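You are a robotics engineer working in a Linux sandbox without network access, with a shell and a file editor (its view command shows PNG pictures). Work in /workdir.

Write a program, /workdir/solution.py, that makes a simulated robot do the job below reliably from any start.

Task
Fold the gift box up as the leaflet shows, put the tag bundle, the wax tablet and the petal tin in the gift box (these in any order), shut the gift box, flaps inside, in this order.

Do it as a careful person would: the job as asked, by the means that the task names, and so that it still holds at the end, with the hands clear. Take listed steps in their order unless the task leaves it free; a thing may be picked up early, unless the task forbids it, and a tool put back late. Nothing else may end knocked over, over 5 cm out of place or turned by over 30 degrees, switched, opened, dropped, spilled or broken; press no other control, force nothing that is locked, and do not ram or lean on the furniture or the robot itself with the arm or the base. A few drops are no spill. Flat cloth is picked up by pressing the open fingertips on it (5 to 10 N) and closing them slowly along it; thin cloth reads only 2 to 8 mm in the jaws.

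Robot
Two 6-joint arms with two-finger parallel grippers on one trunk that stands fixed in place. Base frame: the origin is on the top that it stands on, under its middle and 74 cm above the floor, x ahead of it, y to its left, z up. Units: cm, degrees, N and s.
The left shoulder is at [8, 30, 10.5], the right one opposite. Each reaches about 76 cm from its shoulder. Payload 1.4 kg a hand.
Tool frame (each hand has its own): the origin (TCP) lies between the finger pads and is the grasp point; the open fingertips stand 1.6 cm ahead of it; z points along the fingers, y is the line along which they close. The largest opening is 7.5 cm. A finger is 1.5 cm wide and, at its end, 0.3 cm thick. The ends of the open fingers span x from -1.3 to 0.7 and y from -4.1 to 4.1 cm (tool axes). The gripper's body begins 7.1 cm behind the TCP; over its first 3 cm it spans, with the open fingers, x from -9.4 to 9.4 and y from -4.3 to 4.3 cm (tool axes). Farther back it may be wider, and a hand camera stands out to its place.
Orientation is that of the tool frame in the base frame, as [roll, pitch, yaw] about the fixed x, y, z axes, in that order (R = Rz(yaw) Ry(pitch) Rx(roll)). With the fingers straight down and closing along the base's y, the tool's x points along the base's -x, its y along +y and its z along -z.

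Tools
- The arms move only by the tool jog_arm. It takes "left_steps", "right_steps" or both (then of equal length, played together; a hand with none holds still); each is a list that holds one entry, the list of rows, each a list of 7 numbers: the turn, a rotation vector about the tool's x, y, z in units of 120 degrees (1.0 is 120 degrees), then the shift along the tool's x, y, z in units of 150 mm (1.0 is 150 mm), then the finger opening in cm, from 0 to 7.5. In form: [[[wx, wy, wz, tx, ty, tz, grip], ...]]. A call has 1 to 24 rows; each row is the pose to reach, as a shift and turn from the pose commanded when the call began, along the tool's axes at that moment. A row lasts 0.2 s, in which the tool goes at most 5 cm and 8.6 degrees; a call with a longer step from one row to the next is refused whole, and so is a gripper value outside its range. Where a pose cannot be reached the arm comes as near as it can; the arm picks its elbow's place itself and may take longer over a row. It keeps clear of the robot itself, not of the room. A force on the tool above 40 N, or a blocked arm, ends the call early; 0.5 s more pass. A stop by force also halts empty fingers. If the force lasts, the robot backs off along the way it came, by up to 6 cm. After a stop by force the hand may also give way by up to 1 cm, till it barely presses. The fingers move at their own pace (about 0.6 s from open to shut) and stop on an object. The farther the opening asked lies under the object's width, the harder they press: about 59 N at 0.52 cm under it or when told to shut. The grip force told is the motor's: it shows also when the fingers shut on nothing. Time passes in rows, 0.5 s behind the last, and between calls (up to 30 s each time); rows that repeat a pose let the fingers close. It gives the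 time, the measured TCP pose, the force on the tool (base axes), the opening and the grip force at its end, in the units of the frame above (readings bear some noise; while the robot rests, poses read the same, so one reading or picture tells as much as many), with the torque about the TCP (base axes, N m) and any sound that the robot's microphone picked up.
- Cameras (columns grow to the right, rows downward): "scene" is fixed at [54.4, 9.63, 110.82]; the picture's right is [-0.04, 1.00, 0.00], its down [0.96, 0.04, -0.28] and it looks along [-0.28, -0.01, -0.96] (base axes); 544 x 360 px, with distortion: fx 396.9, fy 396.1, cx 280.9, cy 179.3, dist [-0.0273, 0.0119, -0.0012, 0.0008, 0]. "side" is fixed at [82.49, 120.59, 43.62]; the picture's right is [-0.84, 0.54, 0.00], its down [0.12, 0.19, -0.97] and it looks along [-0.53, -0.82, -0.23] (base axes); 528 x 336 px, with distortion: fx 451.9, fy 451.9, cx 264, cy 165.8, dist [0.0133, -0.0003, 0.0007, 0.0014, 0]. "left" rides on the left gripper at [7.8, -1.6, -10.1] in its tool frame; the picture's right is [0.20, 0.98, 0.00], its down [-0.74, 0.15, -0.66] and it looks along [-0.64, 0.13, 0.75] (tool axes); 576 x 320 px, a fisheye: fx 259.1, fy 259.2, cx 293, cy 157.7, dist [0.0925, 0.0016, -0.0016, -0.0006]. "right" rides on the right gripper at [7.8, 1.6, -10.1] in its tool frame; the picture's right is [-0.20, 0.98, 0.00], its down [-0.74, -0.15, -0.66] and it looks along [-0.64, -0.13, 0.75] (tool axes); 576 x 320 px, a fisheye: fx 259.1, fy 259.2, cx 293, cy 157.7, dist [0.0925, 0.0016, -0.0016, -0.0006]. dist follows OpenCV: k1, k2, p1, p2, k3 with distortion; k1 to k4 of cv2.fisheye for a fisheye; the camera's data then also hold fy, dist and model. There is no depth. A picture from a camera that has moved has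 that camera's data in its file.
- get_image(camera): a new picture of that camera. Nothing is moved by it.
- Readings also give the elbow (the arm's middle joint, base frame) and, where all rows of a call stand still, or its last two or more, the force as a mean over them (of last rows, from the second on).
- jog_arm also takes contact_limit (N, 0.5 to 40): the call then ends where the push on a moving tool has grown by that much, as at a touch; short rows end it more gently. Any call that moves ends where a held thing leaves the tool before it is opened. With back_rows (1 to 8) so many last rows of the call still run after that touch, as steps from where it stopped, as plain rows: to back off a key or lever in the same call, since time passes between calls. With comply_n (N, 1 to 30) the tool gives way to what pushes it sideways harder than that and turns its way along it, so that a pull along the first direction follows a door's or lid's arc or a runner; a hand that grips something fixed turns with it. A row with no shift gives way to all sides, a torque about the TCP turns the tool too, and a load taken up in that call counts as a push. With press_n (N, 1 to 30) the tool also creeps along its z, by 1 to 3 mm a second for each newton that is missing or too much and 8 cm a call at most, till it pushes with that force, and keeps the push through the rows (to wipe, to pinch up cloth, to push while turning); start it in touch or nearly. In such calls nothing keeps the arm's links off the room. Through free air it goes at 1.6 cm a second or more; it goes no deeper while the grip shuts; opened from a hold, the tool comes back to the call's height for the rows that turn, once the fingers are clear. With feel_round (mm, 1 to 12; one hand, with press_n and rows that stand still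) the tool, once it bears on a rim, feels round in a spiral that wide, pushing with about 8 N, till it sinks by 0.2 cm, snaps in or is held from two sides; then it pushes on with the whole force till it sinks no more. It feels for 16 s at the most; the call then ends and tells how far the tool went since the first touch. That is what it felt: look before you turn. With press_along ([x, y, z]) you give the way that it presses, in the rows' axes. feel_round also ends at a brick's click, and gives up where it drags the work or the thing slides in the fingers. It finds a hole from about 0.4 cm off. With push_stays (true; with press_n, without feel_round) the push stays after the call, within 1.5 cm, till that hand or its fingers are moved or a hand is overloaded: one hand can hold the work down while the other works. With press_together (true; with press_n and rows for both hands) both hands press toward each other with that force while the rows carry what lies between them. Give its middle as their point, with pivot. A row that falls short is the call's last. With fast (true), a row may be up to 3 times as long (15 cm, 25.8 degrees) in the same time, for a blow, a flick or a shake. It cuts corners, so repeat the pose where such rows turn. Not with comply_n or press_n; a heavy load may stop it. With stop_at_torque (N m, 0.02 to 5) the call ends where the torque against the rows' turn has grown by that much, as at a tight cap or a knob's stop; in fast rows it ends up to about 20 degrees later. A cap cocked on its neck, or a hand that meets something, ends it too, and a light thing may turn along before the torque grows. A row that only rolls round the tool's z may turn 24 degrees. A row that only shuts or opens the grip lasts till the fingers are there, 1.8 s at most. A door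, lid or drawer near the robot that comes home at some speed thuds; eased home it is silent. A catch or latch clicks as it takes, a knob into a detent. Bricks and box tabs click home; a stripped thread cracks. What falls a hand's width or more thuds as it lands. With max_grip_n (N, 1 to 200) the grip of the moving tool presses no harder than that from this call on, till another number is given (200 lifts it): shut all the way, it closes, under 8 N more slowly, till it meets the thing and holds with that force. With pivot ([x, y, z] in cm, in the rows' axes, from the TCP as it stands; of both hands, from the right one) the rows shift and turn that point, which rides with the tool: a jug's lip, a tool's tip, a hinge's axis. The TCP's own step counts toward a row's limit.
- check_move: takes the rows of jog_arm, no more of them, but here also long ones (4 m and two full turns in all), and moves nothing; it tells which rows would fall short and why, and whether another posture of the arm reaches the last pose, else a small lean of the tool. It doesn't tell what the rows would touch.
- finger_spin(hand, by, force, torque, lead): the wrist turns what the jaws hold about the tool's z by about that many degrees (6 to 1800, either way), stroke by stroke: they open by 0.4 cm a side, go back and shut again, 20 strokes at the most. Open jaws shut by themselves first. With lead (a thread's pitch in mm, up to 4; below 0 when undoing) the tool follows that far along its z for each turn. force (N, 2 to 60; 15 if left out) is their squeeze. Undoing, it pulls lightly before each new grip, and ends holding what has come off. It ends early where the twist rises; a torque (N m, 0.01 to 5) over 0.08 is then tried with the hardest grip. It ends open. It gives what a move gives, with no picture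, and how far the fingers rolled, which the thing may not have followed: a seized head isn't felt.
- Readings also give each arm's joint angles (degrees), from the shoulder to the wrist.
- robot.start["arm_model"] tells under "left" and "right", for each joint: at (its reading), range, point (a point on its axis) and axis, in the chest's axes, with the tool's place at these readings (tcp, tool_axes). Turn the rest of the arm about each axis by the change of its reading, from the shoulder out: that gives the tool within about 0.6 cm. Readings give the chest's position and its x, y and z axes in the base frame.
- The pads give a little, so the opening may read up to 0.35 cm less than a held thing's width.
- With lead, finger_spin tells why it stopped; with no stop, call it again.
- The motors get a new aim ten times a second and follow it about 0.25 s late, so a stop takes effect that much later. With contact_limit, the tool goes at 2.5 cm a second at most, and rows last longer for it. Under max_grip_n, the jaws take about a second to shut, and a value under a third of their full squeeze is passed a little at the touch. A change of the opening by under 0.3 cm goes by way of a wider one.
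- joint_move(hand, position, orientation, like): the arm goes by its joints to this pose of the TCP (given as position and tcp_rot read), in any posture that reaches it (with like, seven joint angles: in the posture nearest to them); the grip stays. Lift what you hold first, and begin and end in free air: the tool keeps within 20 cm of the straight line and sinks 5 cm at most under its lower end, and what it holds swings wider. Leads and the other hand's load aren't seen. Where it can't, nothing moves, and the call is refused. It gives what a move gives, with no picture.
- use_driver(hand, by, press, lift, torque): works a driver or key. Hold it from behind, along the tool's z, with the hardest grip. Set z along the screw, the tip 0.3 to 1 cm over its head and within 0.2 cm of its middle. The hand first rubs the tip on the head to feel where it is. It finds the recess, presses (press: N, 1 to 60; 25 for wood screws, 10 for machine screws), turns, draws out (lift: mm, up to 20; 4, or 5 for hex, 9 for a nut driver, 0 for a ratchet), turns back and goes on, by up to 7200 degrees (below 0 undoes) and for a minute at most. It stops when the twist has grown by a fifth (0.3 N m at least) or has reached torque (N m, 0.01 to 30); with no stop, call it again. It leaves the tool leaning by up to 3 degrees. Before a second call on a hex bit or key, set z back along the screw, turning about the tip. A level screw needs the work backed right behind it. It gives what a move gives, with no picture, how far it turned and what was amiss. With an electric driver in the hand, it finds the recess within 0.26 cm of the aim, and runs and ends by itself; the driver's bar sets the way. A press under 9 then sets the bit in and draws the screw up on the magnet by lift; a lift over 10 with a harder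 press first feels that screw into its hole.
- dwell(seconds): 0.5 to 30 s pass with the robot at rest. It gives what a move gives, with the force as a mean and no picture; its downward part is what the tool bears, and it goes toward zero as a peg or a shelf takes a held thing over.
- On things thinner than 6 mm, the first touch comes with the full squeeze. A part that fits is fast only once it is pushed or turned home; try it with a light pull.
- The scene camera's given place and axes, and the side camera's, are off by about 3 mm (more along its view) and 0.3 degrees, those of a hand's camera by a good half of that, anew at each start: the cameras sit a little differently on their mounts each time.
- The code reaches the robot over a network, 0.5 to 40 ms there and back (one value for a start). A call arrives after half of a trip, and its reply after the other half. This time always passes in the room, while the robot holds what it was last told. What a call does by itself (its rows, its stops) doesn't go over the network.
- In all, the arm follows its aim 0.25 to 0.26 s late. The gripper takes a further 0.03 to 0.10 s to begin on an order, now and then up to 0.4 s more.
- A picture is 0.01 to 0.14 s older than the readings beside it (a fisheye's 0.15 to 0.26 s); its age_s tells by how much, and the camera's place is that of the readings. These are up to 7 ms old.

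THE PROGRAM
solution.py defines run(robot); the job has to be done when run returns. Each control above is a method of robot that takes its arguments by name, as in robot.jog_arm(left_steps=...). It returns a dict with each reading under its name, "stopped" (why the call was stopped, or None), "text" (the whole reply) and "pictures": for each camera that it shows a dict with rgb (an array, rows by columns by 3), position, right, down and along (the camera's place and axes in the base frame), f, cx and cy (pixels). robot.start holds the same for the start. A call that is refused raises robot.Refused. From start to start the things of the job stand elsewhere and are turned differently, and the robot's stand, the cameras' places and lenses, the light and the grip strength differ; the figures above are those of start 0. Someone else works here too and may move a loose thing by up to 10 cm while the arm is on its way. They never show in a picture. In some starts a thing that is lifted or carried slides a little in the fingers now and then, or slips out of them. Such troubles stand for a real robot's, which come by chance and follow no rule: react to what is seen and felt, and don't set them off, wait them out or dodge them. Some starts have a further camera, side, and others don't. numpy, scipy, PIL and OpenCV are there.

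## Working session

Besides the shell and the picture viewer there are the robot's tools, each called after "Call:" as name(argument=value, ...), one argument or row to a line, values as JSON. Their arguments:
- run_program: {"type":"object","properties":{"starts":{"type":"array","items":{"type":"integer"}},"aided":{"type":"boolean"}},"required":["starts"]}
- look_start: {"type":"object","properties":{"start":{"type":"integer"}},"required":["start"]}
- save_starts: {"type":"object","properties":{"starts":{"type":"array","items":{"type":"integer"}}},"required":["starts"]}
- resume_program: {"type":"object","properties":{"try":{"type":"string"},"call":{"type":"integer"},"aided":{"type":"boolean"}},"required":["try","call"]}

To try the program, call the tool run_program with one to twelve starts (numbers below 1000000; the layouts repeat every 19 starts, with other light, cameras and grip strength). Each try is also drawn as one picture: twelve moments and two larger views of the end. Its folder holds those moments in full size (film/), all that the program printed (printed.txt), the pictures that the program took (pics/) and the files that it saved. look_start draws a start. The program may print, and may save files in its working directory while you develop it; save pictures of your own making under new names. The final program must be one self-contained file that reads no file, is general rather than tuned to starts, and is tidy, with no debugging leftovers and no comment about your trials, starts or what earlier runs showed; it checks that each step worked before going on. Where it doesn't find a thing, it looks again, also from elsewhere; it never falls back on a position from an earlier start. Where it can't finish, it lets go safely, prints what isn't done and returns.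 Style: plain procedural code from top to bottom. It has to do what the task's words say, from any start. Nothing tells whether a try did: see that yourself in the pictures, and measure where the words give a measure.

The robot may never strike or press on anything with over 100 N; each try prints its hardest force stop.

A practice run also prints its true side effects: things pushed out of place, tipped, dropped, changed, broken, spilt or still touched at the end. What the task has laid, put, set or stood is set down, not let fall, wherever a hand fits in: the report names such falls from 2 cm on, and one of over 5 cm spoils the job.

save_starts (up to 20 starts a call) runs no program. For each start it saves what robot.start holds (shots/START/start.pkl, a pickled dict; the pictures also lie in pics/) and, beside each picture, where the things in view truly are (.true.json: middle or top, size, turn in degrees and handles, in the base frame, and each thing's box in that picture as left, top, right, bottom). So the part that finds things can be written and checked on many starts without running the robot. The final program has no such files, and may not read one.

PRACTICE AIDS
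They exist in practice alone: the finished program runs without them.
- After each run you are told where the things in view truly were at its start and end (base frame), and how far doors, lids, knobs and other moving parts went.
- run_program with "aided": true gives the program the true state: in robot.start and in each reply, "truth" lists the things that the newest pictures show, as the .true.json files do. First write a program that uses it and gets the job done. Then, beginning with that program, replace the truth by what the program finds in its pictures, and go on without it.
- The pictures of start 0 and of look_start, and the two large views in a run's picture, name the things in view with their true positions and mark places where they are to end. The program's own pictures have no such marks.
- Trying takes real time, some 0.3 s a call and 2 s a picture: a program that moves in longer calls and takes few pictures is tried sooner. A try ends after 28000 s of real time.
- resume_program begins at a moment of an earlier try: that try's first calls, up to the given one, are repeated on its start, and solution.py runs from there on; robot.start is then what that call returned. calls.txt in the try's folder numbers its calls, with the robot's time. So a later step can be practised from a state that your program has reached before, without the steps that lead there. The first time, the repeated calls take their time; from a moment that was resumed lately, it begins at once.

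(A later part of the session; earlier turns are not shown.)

```bash
cd /workdir && cat src/a_geom.py src/b_arm.py
```

```text
import itertools

import cv2
import numpy as np
from scipy.spatial import cKDTree
from scipy.spatial.distance import cdist
from scipy.spatial.transform import Rotation

HANDS = ("left", "right")
SIDE = {"left": 1, "right": -1}
OTHER = {"left": "right", "right": "left"}
NEAR = {1: "left", -1: "right"}
UP = np.array([0.0, 0.0, 1.0])

WORLD = {}  # the robot, its last readings, the box's pose and folds, the things on the table
ARM = {}    # for each hand: its geometry, its calibration and what it was last told


# ---------------------------------------------------------------- geometry

def unit(v):
    v = np.asarray(v, float)
    return v / np.linalg.norm(v)


def pose(R, p):
    T = np.zeros(np.broadcast_shapes(np.shape(R)[:-2], np.shape(p)[:-1]) + (4, 4))
    T[..., :3, :3], T[..., :3, 3], T[..., 3, 3] = R, p, 1
    return T


def shifted(p):
    return pose(np.eye(3), p)


def turn(axis, degrees):
    x, y, z = unit(axis)
    K = np.array([[0, -z, y], [z, 0, -x], [-y, x, 0]])
    angle = np.radians(degrees)[..., None, None]
    return np.eye(3) + np.sin(angle) * K + (1 - np.cos(angle)) * (K @ K)


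def about(point, axis, degrees):
    R = turn(axis, degrees)
    return pose(R, point - R @ np.asarray(point, float))


def nudge(x):
    """A motion given as three shifts in cm and a rotation vector in degrees."""
    return pose(cv2.Rodrigues(np.radians(x[3:6]))[0], x[:3])


def on_table(x, y, yaw):
    return pose(turn(UP, yaw), [x, y, 0])


def yaw_of(T):
    return np.degrees(np.arctan2(T[1, 0], T[0, 0]))


def inverse(T):
    return np.linalg.inv(T)


def apply(T, points):
    """Points carried by a pose, or by each of a row of poses."""
    points = np.asarray(points, float)
    if points.ndim == 1:
        return T[..., :3, :3] @ points + T[..., :3, 3]
    return points @ np.swapaxes(T[..., :3, :3], -1, -2) + T[..., None, :3, 3]


def between(A, B):
    D = inverse(A) @ B
    return np.concatenate([D[..., :3, 3], Rotation.from_matrix(D[..., :3, :3]).as_rotvec(degrees=True)], -1)


def heading(azimuth, dip=0.0):
    a, d = np.radians([azimuth, dip])
    return np.array([np.cos(a) * np.cos(d), np.sin(a) * np.cos(d), -np.sin(d)])


def facing(z, x):
    """The orientation whose z is z and whose x is as near x as can be."""
    z = unit(z)
    x = unit(x - z * (z @ x))
    return np.column_stack([x, np.cross(z, x), z])


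def placed(R, at, point):
    """The pose of orientation R that has its own `point` at `at`."""
    return pose(R, np.asarray(at, float) - R @ np.asarray(point, float))

# ---------------------------------------------------------------- the arms

JOINTS = [0, 1, 3, 4, 5, 6]
STIFFNESS = np.radians([80, 80, 80, 10, 10, 10])         # N m per degree of lag
FRICTION = np.array([0.42, 0.9, 0.9, 0.75, 0.62, 0.58])  # degrees that a joint trails its aim
DRAG = np.array([0, 0, 0, 0.7, 0, 0])                    # rows that it trails the others
SAG = np.array([0, 0.08, 0.28, 0.15, 0.15, 0])           # degrees per N m, unseen by the motors
SQUARE = np.array([0.0, 0, 90, 90, 90, 0])               # the posture with every axis along one of the base's
LINK_MIDDLES = (np.eye(6) + np.eye(6, k=1))[:5] / 2
BORNE = np.triu(np.ones((6, 6))) * [0, 1.5, 1.0, 0.45, 0.4, 0.7]  # kg of each link that each joint bears
WIDE = 7.5
TIP = np.array([-0.1, 0.0, 1.6])


def set_up_arm(hand, start):
    model = start["arm_model"][hand]
    chest = pose(np.array(start["chest axes"]).T, start["chest position"])
    tool = pose(Rotation.from_matrix(np.array(model["tool_axes"]).T).as_matrix(), model["tcp"])
    ARM[hand] = arm = {
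        "points": apply(chest, model["point"])[JOINTS],
        "axes": np.array([unit(chest[:3, :3] @ model["axis"][j]) for j in JOINTS]),
        "zero": np.array(model["at"])[JOINTS],
        "home": np.array(model["at"])[JOINTS],
        "range": np.array(model["range"])[JOINTS],
        "tool": chest @ tool,
        "push": np.zeros(3),
        "lead": np.zeros(6),
        "grip": WIDE,
        "told": read_pose(hand),
    }
    tool, points, axes = chain(hand, SQUARE)
    points[:, 1] = points[0, 1]
    arm.update(zero=SQUARE, tool=tool, points=points, axes=np.round(axes))
    arm["mount"] = inverse(read_pose(hand)) @ given_camera(start["pictures"][hand])
    arm["home load"] = weight_load(hand, arm["home"])
    arm["aim"] = read_joints(hand)
    set_errors(hand, np.zeros(15))


def link_motions(hand, q):
    """How each link of the ideal arm has moved from the square posture."""
    arm = ARM[hand]
    return list(itertools.accumulate(map(about, arm["points"], arm["axes"], np.moveaxis(q - arm["zero"], -1, 0)), np.matmul))


def chain(hand, q):
    """Tool pose, joint points and joint axes of the ideal arm."""
    arm, links = ARM[hand], link_motions(hand, q)
    return (links[-1] @ arm["tool"], np.stack([apply(T, point) for T, point in zip(links, arm["points"])], -2),
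            np.stack([T[..., :3, :3] @ axis for T, axis in zip(links, arm["axes"])], -2))


def solve_chain(hand, T):
    """Joint angles of the ideal arm for the tool pose T. Out of reach, they lie beyond the joints' stops."""
    arm = ARM[hand]
    base, shoulder, elbow, bend, swivel, roll = arm["points"]
    wrist = np.r_[roll[:2], swivel[2]]
    upper, fore, short = (complex(v[2], v[0]) for v in (elbow - shoulder, bend - elbow, wrist - bend))
    D = T @ inverse(arm["tool"])
    x, y, z = np.moveaxis(apply(D, wrist) - base, -1, 0)
    swung = np.degrees(np.arctan2(y, x))
    M = turn(UP, -swung) @ D[..., :3, :3]
    pitch = np.arctan2(M[..., 0, 2], M[..., 2, 2])
    span = z + 1j * np.hypot(x, y) - complex(*(shoulder - base)[[2, 0]]) - short * np.exp(1j * pitch)
    cosine = (np.abs(span) ** 2 - abs(upper) ** 2 - abs(fore) ** 2) / (2 * abs(upper * fore))
    third = np.where(cosine < 0.98, np.arccos(np.clip(cosine, -1, 1)), -2) - np.angle(fore / upper)
    second = np.angle(span / (upper + fore * np.exp(1j * third)))
    angles = np.stack([np.radians(swung), second, third, pitch - second - third,
                       -np.arcsin(np.clip(M[..., 1, 2], -1, 1)), np.arctan2(M[..., 1, 0], M[..., 1, 1])], -1)
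    return SQUARE + np.degrees(angles) * np.sign(arm["axes"].sum(1))


def weight_load(hand, q):
    """Torque of the arm's own weight on each joint, N m."""
    T, points, axes = chain(hand, q)
    centres = np.concatenate([LINK_MIDDLES @ points, apply(T, [[-4, 0, -9]])], -2)
    moments = BORNE @ centres - BORNE.sum(1)[:, None] * points
    return 0.0981 * (moments[..., 0] * axes[..., 1] - moments[..., 1] * axes[..., 0])


def set_errors(hand, errors):
    """errors: six joint offsets, the tool's shift in the home posture, and the camera's slip on its mount."""
    arm = ARM[hand]
    arm["errors"] = errors
    arm["shift"] = chain(hand, arm["home"])[0][:3, 3] - chain(hand, arm["home"] + errors[:6])[0][:3, 3] + errors[6:9]


def unseen(hand, q):
    arm = ARM[hand]
    return arm["errors"][:6] + SAG * (weight_load(hand, q) - arm["home load"])


def true_pose(hand, q):
    """Where the tool truly is when the motors read q."""
    return shifted(ARM[hand]["shift"]) @ chain(hand, q + unseen(hand, q))[0]


def joints_for(hand, T):
    """What the motors must read for the tool to be truly at T."""
    q = solve_chain(hand, shifted(-ARM[hand]["shift"]) @ T)
    return q - unseen(hand, q)


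def room(hand, q):
    """Degrees from q to the nearest stop of a joint."""
    return np.minimum(q - ARM[hand]["range"][:, 0], ARM[hand]["range"][:, 1] - q).min(-1)


def read_pose(hand):
    readings = WORLD["readings"]
    R = Rotation.from_euler("xyz", readings[hand + "_tcp_rot"], degrees=True).as_matrix()
    return pose(R, readings[hand + "_position"])


def read_joints(hand):
    return solve_chain(hand, read_pose(hand))


def where(hand):
    return true_pose(hand, read_joints(hand))


def aimed(hand):
    return true_pose(hand, ARM[hand]["aim"])


def note(reply):
    WORLD["readings"].update(reply)
    WORLD["clicks"] += str(reply.get("heard")).count("click")
    return reply


def fill_in(paths, step, spin, least=1):
    """Poses along straight lines through the given ones, `step` cm and `spin` degrees apart at most, and how far along each is."""
    paths = np.array(paths)
    gaps = np.array([between(path[:-1], path[1:]) for path in paths])
    sizes = np.maximum(np.linalg.norm(gaps[..., :3], axis=2) / step, np.linalg.norm(gaps[..., 3:], axis=2) / spin)
    counts = np.ceil(np.maximum(sizes.max(0), least) - 0.01).astype(int)
    parts = [(k, (i + 1) / count) for k, count in enumerate(counts) for i in range(count)]
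    return [np.array([path[k] @ nudge(own[k] * t) for k, t in parts]) for path, own in zip(paths, gaps)], np.sum(parts, 1)


def levers(hand, q):
    """How far the fingertips go for a radian of each joint."""
    T, points, axes = chain(hand, q)
    return np.cross(axes, apply(T, TIP)[..., None, :] - points)


def play(rows, **options):
    """Run rows of joint angles, openings and pushes. Each joint is led by its friction and by the lag that gives the push."""
    told = []
    for hand, (qs, grips, pushes) in rows.items():
        arm = ARM[hand]
        leads = [arm["lead"]]
        for change in np.diff(qs, axis=0, prepend=[read_joints(hand)]):
            leads.append(np.clip(leads[-1] + 6 * change, -FRICTION, FRICTION))
        lags = (levers(hand, qs) * pushes[:, None]).sum(2) / 100 / STIFFNESS
        told.append([arm["told"], *chain(hand, qs + leads[1:] + lags + DRAG * np.diff(qs, axis=0, append=qs[-1:]))[0]])
        arm.update(aim=qs[-1], lead=leads[-1], push=pushes[-1], grip=grips[-1])
    told, along = fill_in(told, 4.5, 7.5)
    for first in range(0, len(along), 24):
        steps, now = {}, slice(first, first + 24)
        for hand, poses in zip(rows, told):
            moves, grips = between(ARM[hand]["told"], poses[now]), rows[hand][1][np.ceil(along[now] - 1.001).astype(int)]
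            steps[hand + "_steps"] = [np.c_[moves[:, 3:] / 120, moves[:, :3] / 15, grips].tolist()]
            ARM[hand]["told"] = poses[now][-1]
        reply = note(WORLD["robot"].jog_arm(**steps, **options))
        if reply["stopped"] or "short by" in reply["text"]:
            for hand in rows:
                ARM[hand].update(told=read_pose(hand), aim=read_joints(hand), lead=np.zeros(6), push=np.zeros(3))
            return False
    return True


def stop(T, grip, push=(0, 0, 0), step=2.0, **more):
    """A point of a hand's path: its pose, its opening, the force it exerts, and the cm a row on the way there."""
    return {"pose": T, "grip": grip, "push": np.array(push, float), "step": step, **more}


def here(hand):
    return stop(aimed(hand), ARM[hand]["grip"], ARM[hand]["push"])


def follow(paths, rest=0, **options):
    """Move hands together in straight lines through the stops of their paths."""
    poses, grips, pushes, steps = (np.array([[point[key] for point in [here(hand)] + path] for hand, path in paths.items()])
                                   for key in ("pose", "grip", "push", "step"))
    ramps = np.maximum(1, np.linalg.norm(np.diff(pushes, axis=1), axis=2).max(0) / 5)
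    poses, along = fill_in(poses, steps[:, 1:], 5, ramps)
    keep, marks, rows = np.minimum(np.arange(len(along) + rest), len(along) - 1), np.arange(grips.shape[1]), {}
    for k, hand in enumerate(paths):
        qs = joints_for(hand, poses[k][keep])
        if room(hand, qs).min() < 0:
            return False
        rows[hand] = (qs, np.interp(along[keep], marks, grips[k]),
                      np.array([np.interp(along[keep], marks, part) for part in pushes[k].T]).T)
    return play(rows, **options)


def missing_push(hand):
    """The force that would bring the fingertips from where they are to where they should be."""
    arms = levers(hand, ARM[hand]["aim"])
    softness = arms.T @ (arms / STIFFNESS[:, None]) * np.radians(0.01) + 0.08 * np.eye(3)
    return np.linalg.solve(softness, apply(aimed(hand), TIP) - apply(where(hand), TIP))


def holds(hand, width):
    return width[0] < WORLD["readings"][hand + "_width"] < width[1]


def work(paths, **options):
    """Run paths side by side. A stop of the first may ask to `rest` some rows, `wait` some seconds, `insist` with up to so many N,
    be made only `unless` so many clicks were heard, or check the `width` that the jaws hold. False if cut short or that check fails."""
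    worker, first, WORLD["clicks"] = next(iter(paths)), 0, 0
    extra = {hand: np.zeros(3) for hand in paths}
    for last, point in enumerate(paths[worker], 1):
        if WORLD["clicks"] >= point.get("unless", np.inf):
            first = last
        if first == last or last < len(paths[worker]) and not {"rest", "insist"} & set(point):
            continue
        most = point.get("insist", 0)
        extra = {hand: more * most / max(most, np.linalg.norm(more), 1) for hand, more in extra.items()}
        parts = {hand: [dict(each, push=each["push"] + extra[hand]) for each in paths[hand][first:last]] for hand in paths}
        done = follow(parts, point.get("rest", 0), **options)
        tell("  %d" % last, *paths)  # DEV
        if not done or not holds(worker, point.get("width", (-9, 99))):
            return False
        if "wait" in point:
            note(WORLD["robot"].dwell(seconds=point["wait"]))
        extra = {hand: (more + missing_push(hand)) * (most > 0) for hand, more in extra.items()}
        first = last
    return True


def swing(hand, way, grip, rest=1):
    """Move a hand by its joints through the postures of `way`."""
    way = np.array([ARM[hand]["aim"], *way])
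    fine = np.vstack([np.linspace(a, b, 9) for a, b in zip(way, way[1:])])
    poses = chain(hand, fine)[0]
    gaps = between(poses[:-1], poses[1:])
    rows = np.r_[0, np.cumsum(np.maximum(np.linalg.norm(gaps[:, :3], axis=1) / 3, np.linalg.norm(gaps[:, 3:], axis=1) / 5.5))]
    count = int(rows[-1]) + 1
    times = np.r_[0.4, np.arange(1, count), count - 0.4, [count] * (rest + 1)] * rows[-1] / count
    qs = np.array([np.interp(times, rows, joint) for joint in fine.T]).T
    return play({hand: (qs, np.full(len(qs), float(grip)), np.zeros((len(qs), 3)))})
```

```bash
cd /workdir && cat src/c_see.py
```

```text
# ---------------------------------------------------------------- the box and the cameras

# The box's frame: origin under the middle of its floor, x to the front wall, y to the left side, z up.
CARD = 0.3
FRONT, FLANK, HEIGHT = 6.25, 9.15, 4.3
THINGS = {"tag bundle": (8.0, 4.8, 1.6), "wax tablet": (6.2, 3.8, 1.6), "petal tin": (4.6, 4.6, 1.7)}


def mirrored(half):
    return half + [(x, -y) for x, y in half[::-1]]


def cut_pattern():
    """For each panel: its parent, a point and the direction of its crease, and its outline when flat."""
    panels = {
        "floor": (None, (0, 0), (1, 0), mirrored([(FRONT, FLANK), (-FRONT, FLANK)])),
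        "front": ("floor", (FRONT, 0), (0, -1), mirrored([(10.55, 9.3), (FRONT, 9.3)])),
        "top": ("front", (10.55, 0), (0, -1), mirrored([(11.25, 8.85), (10.55, 8.85)])),
        "inner": ("top", (11.25, 0), (0, -1),
                  mirrored([(15.22, 3.4), (15.5, 3.6), (15.5, 6.5), (15.22, 6.7), (15.22, 8.65), (11.25, 8.85)])),
        "back": ("floor", (-FRONT, 0), (0, 1), mirrored([(-FRONT, 9.3), (-10.55, 9.3)])),
        "lid": ("back", (-10.55, 0), (0, 1), mirrored([(-10.55, 8.7), (-22.1, 8.7)])),
        "flap": ("lid", (-22.1, 0), (0, 1), mirrored([(-22.1, 8.1), (-25.48, 7.0)])),
    }
    for s in (1, -1):
        for name, parent, point, axis, outline in (
            ("side", "floor", (0, FLANK * s), (s, 0), [(5.9, FLANK), (5.9, 13.45), (-5.9, 13.45), (-5.9, FLANK)]),
            ("front ear", ("side", s), (5.9, 0), (0, -1), [(11.4, 9.6), (11.4, 12.2), (9.5, 13.2), (5.9, 13.2), (5.9, 9.6)]),
            ("back ear", ("side", s), (-5.9, 0), (0, 1), [(-5.9, 9.6), (-5.9, 13.2), (-9, 13.2), (-10.8, 12.2), (-10.8, 9.6)]),
            ("wing", "lid", (0, 8.7 * s), (s, 0),
             [(-11.1, 8.7), (-11.8, 10.1), (-13.3, 11.35), (-15.2, 12.08), (-20.1, 12.08), (-21.25, 8.7)]),
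        ):
            panels[name, s] = (parent, point, axis, [(x, y * s) for x, y in outline])
    return panels


PANELS = cut_pattern()


def panel_poses(folds):
    poses = {None: np.eye(4)}
    for name, (parent, point, axis, _) in PANELS.items():
        poses[name] = poses[parent] @ about([*point, CARD / 2], [*axis, 0], folds.get(name, 0))
    return poses


def panel_rim(outline, spacing=0.35):
    """Points round a flat panel, on its lower and then on its upper face."""
    outline = np.array(outline, float)
    ring = np.vstack([np.linspace(a, b, max(1, int(np.linalg.norm(b - a) / spacing)), endpoint=False)
                      for a, b in zip(outline, np.roll(outline, -1, 0))])
    return np.array([np.c_[ring, np.full(len(ring), z)] for z in (0, CARD)])


def panel_grid(outline):
    """Points all over a flat panel."""
    grid = np.stack(np.meshgrid(*map(np.arange, np.min(outline, 0), np.max(outline, 0), (0.7, 0.7))), -1).reshape(-1, 2)
    inside = [point for point in grid if cv2.pointPolygonTest(np.float32(outline), tuple(point), False) > 0]
    return np.array([[x, y, CARD / 2] for x, y in [*inside, *panel_rim(outline)[0, :, :2]]])


RIMS = {name: panel_rim(panel[3]) for name, panel in PANELS.items()}
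GRIDS = {name: panel_grid(panel[3]) for name, panel in PANELS.items()}


def box_rings(box, folds):
    poses = panel_poses(folds)
    return [ring for name in PANELS for ring in apply(box @ poses[name], RIMS[name])]


def given_camera(picture):
    R = np.column_stack([picture["right"], picture["down"], picture["along"]])
    return pose(Rotation.from_matrix(R).as_matrix(), picture["position"])


def camera_pose(picture):
    name = picture["camera"]
    if name in HANDS:
        return true_pose(name, picture["joints"]) @ ARM[name]["mount"] @ nudge(ARM[name]["errors"][9:])
    return given_camera(picture) @ nudge(WORLD["slip"][name])


def project(picture, camera, points):
    c = (np.asarray(points, float) - camera[:3, 3]) @ camera[:3, :3]
    k = picture.get("dist", np.zeros(5))
    if picture.get("model") == "fisheye":
        r = np.hypot(c[..., 0], c[..., 1]) + 1e-9
        t = np.arctan2(r, c[..., 2])
        t2 = np.minimum(t * t, 2.5)
        scale = t * (1 + t2 * (k[0] + t2 * (k[1] + t2 * (k[2] + t2 * k[3])))) / r
        x, y = c[..., 0] * scale, c[..., 1] * scale
    else:
        a, b = c[..., 0] / c[..., 2], c[..., 1] / c[..., 2]
        r2 = np.minimum(a * a + b * b, 2.0)
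        scale = 1 + r2 * (k[0] + r2 * (k[1] + r2 * k[4]))
        x = a * scale + 2 * k[2] * a * b + k[3] * (r2 + 2 * a * a)
        y = b * scale + k[2] * (r2 + 2 * b * b) + 2 * k[3] * a * b
    return np.stack([picture["f"] * x + picture["cx"], picture.get("fy", picture["f"]) * y + picture["cy"]], -1)


def sample(image, pixels):
    pixels = pixels.astype(np.float32)
    return cv2.remap(image, pixels[..., 0], pixels[..., 1], cv2.INTER_LINEAR, borderMode=cv2.BORDER_CONSTANT)


def develop(picture, camera):
    """Add to a picture what the measurements need: how green each pixel is, and the arm's posture."""
    smooth = cv2.GaussianBlur(picture["rgb"].astype(np.float32), (0, 0), 0.7)
    green = (smooth[..., 1] - smooth[..., 0]) / (smooth[..., 1] + smooth[..., 0] + 12)
    level = np.median(green[green > 0.12]) if (green > 0.12).any() else 1.0
    picture = dict(picture, camera=camera, smooth=smooth, green=np.clip(green / level, 0, 1).astype(np.float32))
    if camera in HANDS:
        tool = given_camera(picture) @ inverse(ARM[camera]["mount"])
        picture["joints"] = solve_chain(camera, tool)
    picture["clear"] = not_robot(picture)
    return picture


def not_robot(picture):
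    """1 on the pixels that the robot does not hide."""
    camera, mask = camera_pose(picture), np.ones(picture["green"].shape, np.float32)
    balls = np.vstack([MAST] + [arm_balls(hand, read_joints(hand), ARM[hand]["grip"]) for hand in HANDS if hand != picture["camera"]])
    circle = turn(UP, np.arange(0, 360, 30))[:, :, 0]
    for *centre, radius in balls:
        ray = centre - camera[:3, 3]
        if ray @ camera[:3, 2] > radius:
            ring = centre + (radius + 1.0) * circle @ facing(ray, camera[:3, 0]).T
            cv2.fillPoly(mask, [np.int32(project(picture, camera, ring))], 0)
    return mask


def look(camera):
    return develop(note(WORLD["robot"].get_image(camera=camera))["pictures"][camera], camera)


def silhouette(picture, camera, rings):
    """Which rim points lie on the box's outline in this picture, where, and the outline's normals there."""
    rows, columns = picture["green"].shape
    drawn = [project(picture, camera, ring) for ring in rings]
    mask = np.zeros((2 * rows, 2 * columns), np.uint8)
    for ring in drawn + [(a + b) / 2 for a, b in zip(drawn[::2], drawn[1::2])]:
        cv2.fillPoly(mask, [np.round(ring * 16).astype(np.int32)], 255, shift=3)
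    pixels = np.vstack(drawn)
    along = np.vstack([np.roll(ring, -1, 0) - ring for ring in drawn])
    normals = along[:, ::-1] * [1, -1] / (np.linalg.norm(along, axis=1, keepdims=True) + 1e-9)
    inside = sample(mask, 2 * (pixels[:, None] + np.array([-2.5, -0.9, 0.9, 2.5])[:, None] * normals[:, None])) > 127
    outward = (inside == [True, True, False, False]).all(1)
    inward = (inside == [False, False, True, True]).all(1)
    normals[inward] *= -1
    keep = (outward | inward) & (pixels > 6).all(1) & (pixels < [columns - 7, rows - 7]).all(1)
    return np.flatnonzero(keep), pixels[keep], normals[keep]


def find_edges(picture, camera, rings, reach):
    """Look across the expected outline, `reach` pixels each way, for the step from green to something lighter."""
    index, pixels, normals = silhouette(picture, camera, rings)
    if len(index) == 0:
        return index, pixels, normals
    offsets = np.arange(-reach - 3, reach + 3.01, 0.5)
    lines = pixels[:, None] + offsets[:, None] * normals[:, None]
    green, colour, offsets = sample(picture["green"], lines), sample(picture["smooth"], lines), offsets[6:-6]
    contrast = np.linalg.norm(colour[:, 7:-5] - colour[:, 5:-7], axis=2)
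    is_edge = (green[:, :-12] - green[:, 12:] > 0.5) & (colour[:, 12:].sum(2) > colour[:, :-12].sum(2))
    score = is_edge * contrast * np.exp(-0.5 * (offsets / reach) ** 2)
    best, each = np.clip(score.argmax(1), 1, len(offsets) - 2), np.arange(len(index))
    a, b, c = contrast[each, best - 1], contrast[each, best], contrast[each, best + 1]
    offset = offsets[best] + 0.5 * np.clip(0.5 * (a - c) / np.minimum(a - 2 * b + c, -1e-3), -1, 1)
    found = score.max(1) > 6
    return index[found], (pixels + offset[:, None] * normals)[found], normals[found]


def fit_outline(pictures, adopt, guess, prior, spread, reaches):
    """Tune values till the box's outline lies on its edges in the pictures. adopt(values) gives the box's rings."""
    values = np.array(guess, float)

    def misses(x):
        points = np.vstack(adopt(x))
        return np.concatenate([((project(picture, camera_pose(picture), points[index]) - pixels) * normals).sum(1)
                               for picture, (index, pixels, normals) in zip(pictures, edges)])

    for reach in reaches:
        rings = adopt(values)
        edges = [find_edges(p, camera_pose(p), rings, reach if p["camera"] in HANDS else max(2, reach // 3)) for p in pictures]
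        miss = misses(values)
        J = np.array([(misses(values + 0.01 * e) - miss) / 0.01 for e in np.eye(len(values))]).T
        change = np.zeros(len(values))
        for _ in range(5):
            weight = 0.25 / (1 + ((miss + J @ change) / (reach / 4)) ** 2) ** 2 * (3 / reach) ** 2
            H = J.T @ (J * weight[:, None]) + np.diag(spread ** -2.0)
            change = -np.linalg.solve(H, J.T @ (weight * miss) + (values - prior) / spread ** 2)
        values += change
    adopt(values)
    return values, np.sqrt(np.diag(np.linalg.inv(H))), int((np.abs(miss + J @ change) < 1.2).sum())


def blank_template(scale):
    """The flat blank from above, `scale` pixels a cm: 1 on the card, -1 in a band round it. Its origin is at the middle."""
    size = int(32 * scale)
    card = np.zeros((2 * size + 1, 2 * size + 1), np.uint8)
    for panel in PANELS.values():
        cv2.fillPoly(card, [np.round((np.array(panel[3]) * scale + size) * 16).astype(np.int32)], 1, shift=4)
    band = cv2.distanceTransform(1 - card, cv2.DIST_L2, 3) < 3 * scale
    return (2.0 * card - band).astype(np.float32), size


def evidence(picture):
    """1 where the picture shows card, -1 where it shows something else, 0 where a dark hand may hide either."""
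    light = picture["smooth"].sum(2)
    is_card = picture["green"] > 0.5
    lighter = light > (np.median(light[is_card]) if is_card.any() else 0)
    return np.where(is_card, 1.0, -1.0 * lighter).astype(np.float32)


def search_blank(picture):
    """Place and heading of the flat blank in a picture from above, and how well it matches."""
    x, y = np.meshgrid(np.arange(-32, 80, 0.5), np.arange(-70, 70, 0.5))
    above = sample(evidence(picture), project(picture, camera_pose(picture), np.stack([x, y, 0 * x + CARD], -1)))
    template, size = blank_template(2)
    best = (-np.inf, None)
    for yaw in range(-180, 180, 3):
        turned = cv2.warpAffine(template, cv2.getRotationMatrix2D((size, size), -yaw, 1), template.shape)
        _, score, _, (i, j) = cv2.minMaxLoc(cv2.matchTemplate(above, turned, cv2.TM_CCORR))
        if score > best[0]:
            best = (score, np.array([x[0, i + size], y[j + size, 0], yaw]))
    return best[1], best[0] / np.abs(template).sum()


def rough_wrist_offsets(hand, pictures):
    """The wrist's offsets that lay the blank best over its area in the pictures."""
    template, size = blank_template(1)
    j, i = np.nonzero(template)
    points, signs = apply(WORLD["box"], np.c_[i - size, j - size, 0 * i + CARD]), template[j, i]
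    maps = [cv2.GaussianBlur(evidence(p), (0, 0), 4) for p in pictures]

    def overlap(offsets):
        set_errors(hand, np.r_[0, 0, 0, offsets, np.zeros(9)])
        seen = [sample(m, project(p, camera_pose(p), points)[None])[0] for p, m in zip(pictures, maps)]
        return sum(s @ signs / (np.abs(s).sum() + 1) for s in seen)

    best = np.zeros(3)
    for stride in (4, 4, 2, 2, 1, 1, 0.5):
        best = max((best + stride * (np.array(d) - 1) for d in np.ndindex(3, 3, 3)), key=overlap)
    return np.r_[0, 0, 0, best, np.zeros(9)]


ERROR_SPREAD = np.r_[0.4, 0.4, 0.4, 4, 2, 4, [0.35] * 3, [0.15] * 6]


def fit_calibration(pictures):
    """Find both arms' errors, the scene camera's slip and the blank's pose from pictures of the flat blank."""
    def adopt(x):
        set_errors("left", x[:15])
        set_errors("right", x[15:30])
        WORLD["slip"]["scene"] = x[30:36]
        WORLD["box"] = on_table(*x[36:])
        return box_rings(WORLD["box"], {})

    place = np.r_[WORLD["box"][:2, 3], yaw_of(WORLD["box"])]
    rough = [rough_wrist_offsets(hand, [p for p in pictures if p["camera"] == hand]) for hand in HANDS]
    spread = np.r_[ERROR_SPREAD, ERROR_SPREAD, 0.3, 0.3, 0.6, [0.3] * 3, 3, 3, 5]
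    return fit_outline(pictures, adopt, np.r_[rough[0], rough[1], np.zeros(6), place], np.r_[np.zeros(36), place],
                       spread, (24, 16, 12, 8, 5, 3, 3))

def from_above(picture, image, frame, xs, ys):
    """An image of the picture, resampled on a grid of a frame's x-y plane."""
    x, y = np.meshgrid(xs, ys)
    return sample(image, project(picture, camera_pose(picture), apply(frame, np.stack([x, y, 0 * x], -1))))


def find_table(picture):
    """The table's front edge as a frame whose x points off the table, and whether floor is seen beyond each of its sides."""
    grid = np.arange(-80, 80.01, 0.25)
    colour = from_above(picture, picture["smooth"], np.eye(4), grid, grid)
    card = from_above(picture, picture["green"], np.eye(4), grid, grid) > 0.2
    tint = (colour[..., 0] - colour[..., 2]) / (colour[..., 0] + colour[..., 2] + 10)
    around = (cv2.dilate(np.uint8(card), np.ones((41, 41))) > 0) & ~card
    usable = cv2.erode(~card * from_above(picture, picture["clear"], np.eye(4), grid, grid), np.ones((3, 3)))
    unlike = np.clip((tint - np.median(tint[around])) / 0.16, 0, 1)
    maps = np.float32(np.dstack([usable * unlike, usable * (1 - unlike)]))

    def turned(yaw):
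        return cv2.warpAffine(maps, cv2.getRotationMatrix2D((len(grid) // 2,) * 2, float(yaw), 1), maps.shape[:2])

    def edge_at(yaw, width):
        floor, top = np.moveaxis(turned(yaw), 2, 0)
        steps = (top[:, :-2 * width] * floor[:, 2 * width:] - floor[:, :-2 * width] * top[:, 2 * width:]).sum(0)
        steps[grid[width:-width] < max(15, heading(yaw) @ WORLD["box"][:3, 3] - 5)] = 0
        return steps.max(), yaw, grid[width + steps.argmax()]

    yaw = max(edge_at(yaw_of(WORLD["box"]) + change, 5) for change in range(-60, 61, 2))[1]
    _, yaw, distance = max(edge_at(yaw + change, 2) for change in np.arange(-2.5, 2.6, 0.25))
    floor = turned(yaw)[:, (grid > distance - 45) & (grid < distance - 3), 0] > 0.8
    is_open = {s: floor[s * grid > 25].sum() / 16 > 180 for s in (1, -1)}
    distance -= 2.5 * max(0, heading(yaw) @ picture["position"] - distance) / picture["position"][2]
    return on_table(*distance * heading(yaw)[:2], yaw), is_open
```

```bash
cd /workdir && cat src/f_fold.py
```

```text
# ---------------------------------------------------------------- ways to fold
# Each of the ways_to_... yields alternatives: for the working hand and then the other, a list of (cost, path) options.

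FRONT_WALL = ["inner", "top", "front", ("front ear", 1), ("front ear", -1)]


def at_box(R, place, grip=0.0, push=(0, 0, 0), step=2.0, point=TIP, **more):
    """A stop given in the box's frame."""
    return stop(WORLD["box"] @ placed(R, place, point), grip, WORLD["box"][:3, :3] @ push, step, **more)


def beside(point, shift, grip=None, **more):
    """A stop without push, shifted along the box's axes from another."""
    T = shifted(WORLD["box"][:3, :3] @ shift) @ point["pose"]
    return stop(T, point["grip"] if grip is None else grip, **more)


def nearest_first(place):
    """The hands in the order of their distance from a place."""
    return sorted(HANDS, key=lambda hand: np.linalg.norm((place - ARM[hand]["points"][0])[:2]))


def across(s, lean, pitch=0.0):
    """The fingers down and closing along the box's x, the camera toward side s, leaning to that side and pitched forward."""
    return turn([0, 1, 0], pitch) @ facing(heading(-90 * s, 90 - lean), heading(90 * s))


def leanings(hand, place, dips=(75, 62, 50)):
    """Orientations in the box's frame round the one that comes naturally to a hand at that place."""
    away = np.asarray(place, float)[:2] - apply(inverse(WORLD["box"]), ARM[hand]["points"][0])[:2]
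    azimuth = np.degrees(np.arctan2(away[1], away[0]))
    return [facing(heading(azimuth + swerve, dip), heading(azimuth + swerve, dip + 90)) @ turn(UP, roll)
            for dip in dips for swerve in (-80, -40, 0, 40, 80) for roll in (-110, -80, -45, 0, 45, 80, 110)]


def rest_stop(hand, swung=0):
    """Where a hand waits, raised and out of the way."""
    return stop(true_pose(hand, ARM[hand]["home"] + [swung * SIDE[hand], -15, 0, -5, 0, 0]), ARM[hand]["grip"])


def resting(hand):
    return [(swung / 50, [rest_stop(hand, swung)]) for swung in (0, 20)]


def overhang(place):
    """How far a place on the box lies beyond the table's edge."""
    return apply(inverse(WORLD["table"]) @ WORLD["box"], [*place, 0])[0]


def holding(hand, places, folds):
    """Options for pressing the card on the table with the shut fingertips while the box goes through folds."""
    flat = ["floor"] + ["back", "lid"] * (WORLD["folds"]["back"] < 10)
    now, later = box_shape(touched=flat), swept(folds, flat)
    for place in places:
        if overhang(place) < -0.8:
            for R in leanings(hand, place):
                yield 0.0, [at_box(R, [*place, 7], shape=now), at_box(R, [*place, CARD + 0.1], step=1.0, shape=now),
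                            at_box(R, [*place, CARD], push=-22 * UP, shape=later)]


def stages(*folds):
    """The box's folds in small steps through the given changes."""
    marks = list(itertools.accumulate(folds, lambda done, more: {**done, **more}, initial=WORLD["folds"]))[1:]
    steps = marks[:1]
    for a, b in zip(marks, marks[1:]):
        count = 1 + int(sum(abs(b[name] - a[name]) for name in b) / 21)
        steps += [{name: a[name] * (1 - t) + b[name] * t for name in b} for t in np.linspace(0, 1, count + 1)[1:]]
    return steps


def on_the_way(goal, count):
    """Poses of the box from where it stands to a goal."""
    return [WORLD["box"] @ nudge(between(WORLD["box"], goal) * t) for t in np.linspace(0, 1, count + 1)]


def ways_to_drag(goal):
    """Both hands press on the flat blank and slide it."""
    options = {hand: [] for hand in HANDS}
    shape = box_shape(touched=[name for name, T in panel_poses(WORLD["folds"]).items() if T[2, 2] > 0.98])
    for hand, (x, y) in itertools.product(HANDS, ((-1, 7.5), (-4.5, 7.5), (-2, 3.5), (-15, 7.5))):
        place = [x, y * SIDE[hand], CARD]
        tips = [apply(box, place) for box in on_the_way(goal, 3)]
        push = 3.5 * unit(tips[-1] - tips[0]) - 11 * UP
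        for R in leanings(hand, place, (80, 65)):
            poses = [placed(WORLD["box"][:3, :3] @ R, tip, TIP) for tip in tips]
            path = [stop(poses[0], 0, step=1.0, shape=shape), stop(poses[0], 0, push * UP, rest=0)] + [stop(T, 0, push, 0.7) for T in poses[1:]]
            path += [stop(poses[-1], 0, push, insist=2), stop(poses[-1], 0, push, insist=2), stop(poses[-1], 0, push * UP), stop(poses[-1], 0)]
            options[hand].append(((7.5 - y - x) / 12, [beside(path[0], 5 * UP), *path, beside(path[-1], 5 * UP)]))
    yield options


def ways_to_raise_side(s):
    """A fingertip goes under the side where it overhangs the table, and bends it up and well over."""
    folds = stages({}, {("side", s): 140})
    arc = [(FLANK + 3.2 * heading(angle)[0], CARD / 2 + 3.2 * heading(angle)[1], inward, down, 0.5) for angle, inward, down in
           ((0, 0, 0), (30, 1, 0), (60, 2, 0), (90, 3, 0), (115, 3, 2), (135, 3, 4), (142, 5, 7), (110, 0, 0), (80, 0, 0))]
    way = [(15, 6, 0, 0, 2), (15, -2.8, 0, 0, 1.5), (12.3, -2.8, 0, 0, 1), *arc, (11.5, 3.3, 0, 0, 1), (11.5, 7, 0, 0, 2)]
    for hand in (NEAR[s], NEAR[-s]) if overhang((3.0, 14 * s)) > 0 else ():
        options = []
        for swerve, dip in itertools.product((-40, -20, 0, 20, 40), (35, 45, 52)):
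            R = facing(heading((swerve - 90) * s, dip), heading(180))
            path = [at_box(R, [4.4 + min(z, 0) * R[0, 2] / R[2, 2], y * s, z], 0, [0, -inward * s, -down], step) for y, z, inward, down, step in way]
            path[9].update(rest=1, wait=30)
            options.append((abs(swerve) / 40 + abs(dip - 45) / 25, path))
        yield {hand: options, OTHER[hand]: holding(OTHER[hand], [(-1, -4 * s), (-4, -4 * s)], folds)}


def twisting(name, marks, grips, seconds):
    """Options for gripping a panel and carrying it through the folds of `marks`, holding the last but one for some seconds.
    A grip is a cost, a place on the flat blank and the fingers' heading there."""
    folds, peak = stages(*marks), len(stages(*marks[:-1])) - 1
    poses = [WORLD["box"] @ panel_poses(each)[name] for each in folds]
    shapes = [box_shape(each, [name]) for each in folds]
    options, back, card = [], shifted([0, 0, -4.5]), (0.08, 0.6)
    for (cost, place, azimuth), flip in itertools.product(grips, (90, -90)):
        grip = placed(facing(heading(azimuth), heading(azimuth + flip)), [*place, CARD / 2], TIP)
        held = [stop(T @ grip, 0.0, step=1.0, shape=shape) for T, shape in zip(poses, shapes)]
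        before = [dict(held[0], pose=held[0]["pose"] @ back, grip=4.0), dict(held[0], grip=4.0, rest=1)]
        after = [dict(held[-1], grip=2.0, rest=1), dict(held[-1], pose=held[-1]["pose"] @ back, grip=2.0)]
        held[0].update(rest=2, width=card)
        held[peak].update(rest=2, width=card, wait=seconds)
        held[-1].update(rest=0)
        options.append((cost, before + held + after))
    return options


def ways_to_turn_ear(name):
    """A hand grips the ear from above and turns it well past square."""
    s, end = name[1], 1 if name[0] == "front ear" else -1
    for first, hand in itertools.product((0, 22), (NEAR[s], NEAR[-s])):
        marks = [{name: max(first, WORLD["folds"][name])}, {name: 140}, {name: 82}]
        grips = [((first + abs(slant)) / 100, (end * x, 11.2 * s), slant - 90 * s) for x in (8.5, 9.1) for slant in range(-45, 46, 15)]
        places = [(x, y * SIDE[hand]) for x, y in ((0, -5.5), (-3, -5.5), (-9, -5.5), (-15, -5.5), (-19, 0))]
        yield {hand: twisting(name, marks, grips, 15), OTHER[hand]: holding(OTHER[hand], places, stages(*marks))}


def ways_to_raise_front():
    """A finger slips under the overhanging front from the side and swings it upright."""
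    folds = stages({}, {"front": 92})
    for hand in nearest_first(WORLD["box"][:3, 3]) if overhang((FRONT, 0)) > 0 else ():
        s, options, knuckle = SIDE[hand], [], np.array([0, 0, -1.6])
        for swerve, dip in itertools.product((0, 15, -15, 30), (30, 40)):
            R = facing(heading((swerve - 90) * s, dip), heading(180))
            path = []
            for angle, y, force in ((-5, 13.5, 0), (-5, 8.75, 0), (0, 8.75, 0), (15, 8.75, 1), (30, 8.75, 2), (45, 8.75, 2), (60, 8.75, 2),
                                    (75, 8.75, 2), (86, 8.75, 2), (94, 8.75, 2), (60, 8.75, 0), (30, 8.75, 0), (30, 13.5, 0)):
                T = panel_poses({"front": angle})["front"]
                under = apply(T, [13.3, y * s, -np.interp(angle, [0, 45, 90], [1.7, 1.4, 0.6])])
                path.append(at_box(R, under, 0, force * T[:3, 2], 0.8 if path else 2, knuckle, **({"insist": 5} if force else {})))
            path[9].update(wait=10)
            above = at_box(R, [13.3, 13.5 * s, 8], point=knuckle)
            options.append((abs(swerve) / 60, [above, *path, above]))
        yield {hand: options, OTHER[hand]: holding(OTHER[hand], [(0.3, -4 * s), (-0.7, -4 * s)], folds)}


def ways_to_crease_top():
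    """A hand grips the inner wall from above and tips it over the front wall's upper creases."""
    for total, front in ((85, 68), (80, 65), (75, 60)):
        marks = [{"front": 86, "top": 2, "inner": 2}, {"front": 92, "top": 40, "inner": 10},
                 {"front": front, "top": total - 10, "inner": 10}, {"front": 58, "top": total / 2, "inner": 3}]
        folds, count = stages(*marks), len(stages(*marks[:-1]))
        out = apply(panel_poses(WORLD["folds"])["inner"], [15.5, 0, 0])[0] - apply(panel_poses(folds[0])["inner"], [12.6, 0, 0])[0] - 1.3
        for hand in HANDS:
            s, options = SIDE[hand], []
            grips = [(abs(slant) / 100 + (85 - total) / 20, (12.6, y * s), 180 + slant * s) for slant in (-15, 0, 15, 30, 45) for y in (2, 5)]
            for cost, path in twisting("inner", marks, grips, 20):
                for point in path[3:2 + count]:
                    point.update(push=-6 * UP, insist=2)
                entry = [beside(point, [out, 0, 0], 6.0, step=1.0, shape=point["shape"]) for point in path[:2]]
                options.append((cost, [*entry, dict(path[1], grip=2.0), *path[2:]]))
            yield {hand: options, OTHER[hand]: holding(OTHER[hand], [(-3, -4 * s), (-1, -4 * s), (-2, -6 * s)], folds)}


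def ways_to_roll_wall():
    """One fingertip draws the inner wall over and down; the jaws then pinch both walls, and slide down them to push the tabs home."""
    folds = stages({}, {"front": 90, "top": 70}, {"top": 90, "inner": 90})
    shape = box_shape(touched=FRONT_WALL)
    way = [(9.5, 10, 5, 0, 0), (9.5, 7, 5, 0, 0), (6.8, 6.9, 5, 1, 0), (4.4, 6.8, 5, 2, 0), (3.0, 6.0, 5, 3, 2), (2.6, 4.9, 5, 2, 6)]
    if WORLD["folds"]["inner"] > 25:
        x, _, z = apply(panel_poses(WORLD["folds"])["front"], [9.6, 0, 0])
        way = [(x - 4.8, 10, WIDE, 0, 0), (x - 4.8, max(z, 1), WIDE, 0, 0), (1.5, 2.8, 7, 2, 0), (-0.4, 3.4, 7, 4, 0), (0.2, 3.9, 6.4, 4, 0)]
    way += [(2.7, 3.8, 4.6, 0, 8), (3.0, 2.8, 3.7, 0, 9), (3.6, 1.9, 3.0, 0, 9), (4.2, 1.4, 2.3, 0, 6), (4.7, 1.1, 1.7, 0, 3)]
    pinch = [(5.9, 1.2, 0.2, 0), (5.5, 1.2, 0.2, 0), (6.3, 1.2, 0.2, 0), (5.9, 1.2, 0.87, 0), (5.9, 0.7, 0.87, 12),
             (6.1, 0.5, 0.87, 18), (5.9, 0.6, 0.87, 0)]
    again = [(4.7, 1.1, 3.6, 0), (5.6, 1.1, 1.8, 0)] + pinch
    for hand in nearest_first(WORLD["box"][:3, 3]):
        s, options = SIDE[hand], []
        for lean, y in itertools.product((0, 12, 24, 36), (0, 2)):
            R = across(s, lean)
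            path = [at_box(R, [x, y * s, z], grip, [-back, 0, -down], 0.8, TIP - R[0] * grip / 2, shape=shape) for x, z, grip, back, down in way]
            for point in path[3:]:
                point.update(insist=6)
            path += [at_box(R, [x, y * s, z], grip, -down * UP, rest=1) for x, z, grip, down in pinch]
            path += 2 * [at_box(R, [x, y * s, z], grip, -down * UP, rest=1, unless=2) for x, z, grip, down in again]
            path += [at_box(R, [5.9, y * s, 1.3], 3.0, rest=1, shape=shape), at_box(R, [5.9, y * s, 9], 3.0)]
            options.append((lean / 100 + y / 10, path))
        yield {hand: options, OTHER[hand]: holding(OTHER[hand], [(-3, -2 * s), (-3, -5 * s), (-1.5, -5 * s)], folds)}


def handling(motions):
    """Options for gripping the double front wall and taking the tray through a motion: a cost, and poses with a downward push."""
    shape = box_shape(touched=FRONT_WALL)
    for (cost, motion), s, lean, y in itertools.product(motions, (1, -1), (0, 15, 30, 45), (0, 4)):
        grip = placed(across(s, lean), [5.9, y * s, 2.3], TIP)
        held = [stop(box @ grip, 0.3, -down * UP, 1.2) for box, down in motion]
        for point in (held[0], held[-1]):
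            point.update(rest=2, width=(0.6, 1.5))
        before = [beside(held[0], 6 * UP, 3.0, shape=shape), beside(held[0], 0 * UP, 2.2, step=1.0, rest=1, shape=shape)]
        yield cost + lean / 100 + y / 10, before + held + [beside(held[-1], 0 * UP, 2.8, rest=2), beside(held[-1], 6 * UP, 2.8, step=1.2)]


def ways_to_carry(goal):
    boxes = on_the_way(goal, 4)
    motion = [(box, 0) for box in [boxes[0], *(shifted(0.4 * UP) @ box for box in boxes), goal]]
    for hand in nearest_first(apply(goal, [FRONT, 0, 0])):
        yield {hand: handling([(0, motion)]), OTHER[hand]: resting(OTHER[hand])}


def ways_to_raise_back():
    """The tray is tipped over on its back wall, which the table holds flat."""
    motions = []
    for top, ahead in itertools.product((90, 80, 70), (0, 3, 6)):
        angles = top * np.array([0, 0.15, 0.35, 0.55, 0.8, 1, 0.8, 0.55, 0.35, 0.15, 0])
        motion = [(WORLD["box"] @ shifted([ahead * angle / 90, 0, 0]) @ about([-FRONT, 0, CARD / 2], [0, -1, 0], angle), down)
                  for angle, down in zip(angles, (0, 6, 10, 10, 10, 10, 3, 0, 0, 0, 0))]
        motions.append(((90 - top) / 12 + ahead / 10, motion))
    for hand in HANDS:
        options = list(handling(motions))
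        for _, path in options:
            path[7].update(rest=1, wait=30)
        yield {hand: options, OTHER[hand]: resting(OTHER[hand])}


def floor_places(y):
    return [(3, y), (0.5, y), (-2.5, y)]


def ways_to_turn_wing(s):
    """A hand grips the wing from the flap's end and turns it as far as it goes."""
    name = ("wing", s)
    for hand in nearest_first(apply(WORLD["box"], [-18, 10 * s, 0])):
        options = []
        for first in (20, 32):
            marks = [{name: max(first, WORLD["folds"][name])}, {name: 143}, {name: 88}]
            options += twisting(name, marks, [(first / 100, (-18, 10.9 * s), -slant * s) for slant in (8, 15, 21, 26)], 30)
        yield {hand: options, OTHER[hand]: holding(OTHER[hand], floor_places(-3 * s), stages(*marks))}


def ways_to_turn_flap():
    """A hand grips the flap by its edge and turns it over while it lowers the lid."""
    back, lid = WORLD["folds"]["back"], WORLD["folds"]["lid"]
    for share, hand in itertools.product((0.75, 0.5, 0.25), nearest_first(apply(WORLD["box"], [-18, 0, 0]))):
        marks = [{"flap": max(20, WORLD["folds"]["flap"])}, {"flap": 126, "back": back * share, "lid": lid * share},
                 {"flap": 72, "back": back * 0.9, "lid": lid}]
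        grips = [(abs(slant) / 100 + abs(y) / 20 + 1.5 - 2 * share, (-23.2, y), slant) for slant in range(-45, 46, 15) for y in (-4, 0, 4)]
        yield {hand: twisting("flap", marks, grips, 8), OTHER[hand]: holding(OTHER[hand], floor_places(3) + floor_places(-3), stages(*marks))}


# Shutting, row by row. The hand on the lid: the back wall's and the lid's angle, its opening, its push ahead and down.
# The hand in front: its place ahead and up, its push back and down. Last, what is done at that stop.
SHUTTING = [(50, 0, 0, 0.5, 0, 6.6, 2.7, 0.5, 0, {"rest": 0}),
            (65, 1, 0, 1, 1, 6.6, 2.7, 1, 0, {"insist": 2}),
            (78, 2, 0.8, 2, 1.5, 6.6, 2.7, 1.5, 0, {"insist": 2}),
            (90, 4, 1.6, 3, 2, 6.6, 2.7, 2.5, 0, {"insist": 3}),
            (90, 14, 2.4, 4.5, 2.5, 6.6, 2.7, 4, 0, {"insist": 4}),
            (90, 28, 3.2, 4.5, 3.5, 6.6, 2.7, 4, 0, {"insist": 5}),
            (90, 45, 4.2, 4.5, 4, 6.6, 2.7, 4, 0, {"insist": 5}),
            (90, 58, 5.5, 4.5, 4, 6.6, 2.7, 4, 0, {"insist": 5}),
            (90, 66, 6.8, 4, 4, 6.6, 2.7, 4, 0, {"insist": 5}),
            (90, 66, 6.8, 3, 4, 6.6, 2.7, 3, 0, {"insist": 5}),
            (90, 66, 6.8, 0.5, 4, 6.6, 2.7, 0, 0, {}),
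            (90, 66, 6.8, 0.5, 4, 8.5, 3, 0, 0, {}),
            (90, 66, 6.8, 0.5, 4, 8.5, 5.9, 0, 0, {"insist": 3}),
            (90, 66, 6.8, 0.5, 4, 7, 5.9, 0, 0, {"insist": 3}),
            (90, 66, 6.8, 1.5, 4, 5.8, 5.9, 1, 0, {"insist": 4}),
            (90, 68, 6.8, 3, 4, 4.8, 5.8, 3, 0, {"insist": 4}),
            (90, 72, 6.8, 3, 5, 4.8, 5.7, 3, 0, {"insist": 4}),
            (90, 76, 6.8, 3, 5, 5.0, 5.5, 3, 0, {"insist": 4}),
            (90, 80, 6.8, 3, 6, 5.3, 5.3, 3, 0, {"insist": 4}),
            (90, 80, 6.8, 0.5, 6, 7.5, 5.6, 0, 0, {}),
            (90, 80, 6.8, 0.5, 6, 7.5, 9, 0, 0, {}),
            (90, 80, 6.8, 0.5, 6, 3.8, 9, 0, 0, {"rest": 0}),
            (90, 90, 6.8, 0.5, 5, 4, 4.9, 0, 4, {}),
            (90, 90, 6.8, 0.5, 4, 4, 4.8, 0, 8, {"rest": 1, "wait": 20}),
            (90, 90, 6.8, 0, 0, 4, 4.9, 0, 0, {})]


def lid_pushing(s, lean):
    """The path of the hand that ploughs the lid over with one fingertip till the other stands behind the back wall.
    A lid that is soft from bending is pushed near its crease, so that the back wall rises first."""
    bent = WORLD["folds"]["lid"]

    def on_lid(back, lid, along, off, grip=0.0, push=(0, 0, 0), **more):
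        R = across(s, lean, -np.interp(back + lid, [45, 80, 158, 180], [52, 33, 33, 13]))
        spot = apply(panel_poses({"back": back, "lid": lid})["lid"], [-10.55 - along, 0, -off])
        return at_box(R, spot, grip, push, 0.8, TIP + [0, np.sign(R[0, 1]) * (grip / 2 + 0.15), 0], **more)

    path = [on_lid(WORLD["folds"]["back"], bent, along, off) for along, off in ((13, 3.5), (12, 3.5), (11, 3.3), (8, 1.5))]
    path[0].update(shape=box_shape())
    for back, lid, grip, ahead, down, *_, more in SHUTTING:
        along = np.interp(lid, [28, 66], [np.interp(bent, [8, 30], [6, 1.5]), 6])
        path.append(on_lid(max(back, WORLD["folds"]["back"]), max(lid, bent + lid / 4), along, 0, grip, [ahead, 0, -down], **more))
    return path + [beside(path[-1], [-1, 0, 6])]


def flap_tucking(s, lean):
    """The path of the hand that backs the front wall meanwhile, tucks the flap in and presses the lid home."""
    way = [(9, 8, 0, 0), (8, 2.7, 0, 0), (6.6, 2.7, 0, 0), (6.6, 2.7, 0, 0)] + [row[5:9] for row in SHUTTING] + [(4, 11, 0, 0)]
    return [at_box(across(s, lean, 35), [x, 0, z], 0, [-back, 0, -down], 1.0) for x, z, back, down in way]


def ways_to_shut():
    for hand in nearest_first(apply(WORLD["box"], [-18, 0, 0])):
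        yield {hand: [(lean / 40, lid_pushing(s, lean)) for s in (1, -1) for lean in (0, 15, 30)],
               OTHER[hand]: [(lean / 40, flap_tucking(s, lean)) for s in (1, -1) for lean in (0, 15)]}


def ways_to_put(name, goals):
    """A hand grips a thing across its width, carries it round its own base, no higher than it must, and sets it down at one of the goals."""
    start, (length, width, _), shape = WORLD["things"][name], THINGS[name], box_shape(touched=["floor"])
    for hand in nearest_first(start[:3, 3]):
        base, options = complex(*ARM[hand]["points"][0][:2]), []

        def polar(T):
            away = complex(*T[:2, 3]) - base
            return np.array([abs(away), np.angle(away, deg=True), (yaw_of(T) - np.angle(away, deg=True)) % 360])

        for (cost, goal), flip, end, lean in itertools.product(goals, range(0, 360, 180 if length > width else 45), (0, 180), (0, 15, -12, 30, -24, 45)):
            first, last = start @ on_table(0, 0, flip), goal @ on_table(0, 0, end)
            way = [on_table(base.real, base.imag, swung) @ on_table(radius, 0, rolled) for radius, swung, rolled in np.linspace(polar(first), polar(last), 9)]
            above = [shifted(np.interp(shape[0].query(T[:3, 3] + HEIGHT * UP)[0], [9, 13], [5.3, 2.6]) * UP) @ T for T in way]
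            R = facing(heading(180, 90 - lean), heading(0))
            grip = placed(R, [0, 0, 0.4 + 0.6 * abs(R[2, 2]) + 0.8 * abs(R[2, 0])], [-0.25, 0, 1.0])
            gripped = {"rest": 2, "width": (width - 0.6, width + 0.4)}
            path = [stop(shifted(6 * UP) @ first @ grip, WIDE, thing=name), stop(first @ grip, min(WIDE, width + 2.5), step=1.0, rest=1),
                    dict(stop(first @ grip, 0, **gripped), rest=7), *(stop(T @ grip, 0, load=T) for T in above),
                    stop(shifted(0.8 * UP) @ last @ grip, 0, step=1.0), stop(last @ grip, 0, -2 * UP, 0.4, **gripped),
                    stop(last @ grip, width + 0.5, rest=2), stop(shifted(7 * UP) @ last @ grip, width + 0.5, step=1.0)]
            path[-5].update(gripped)
            options.append((cost + abs(lean) / 50 + np.abs(polar(first) - polar(last))[2] / 600, [dict(point, shape=shape) for point in path]))
        yield {hand: options, OTHER[hand]: resting(OTHER[hand])}
```

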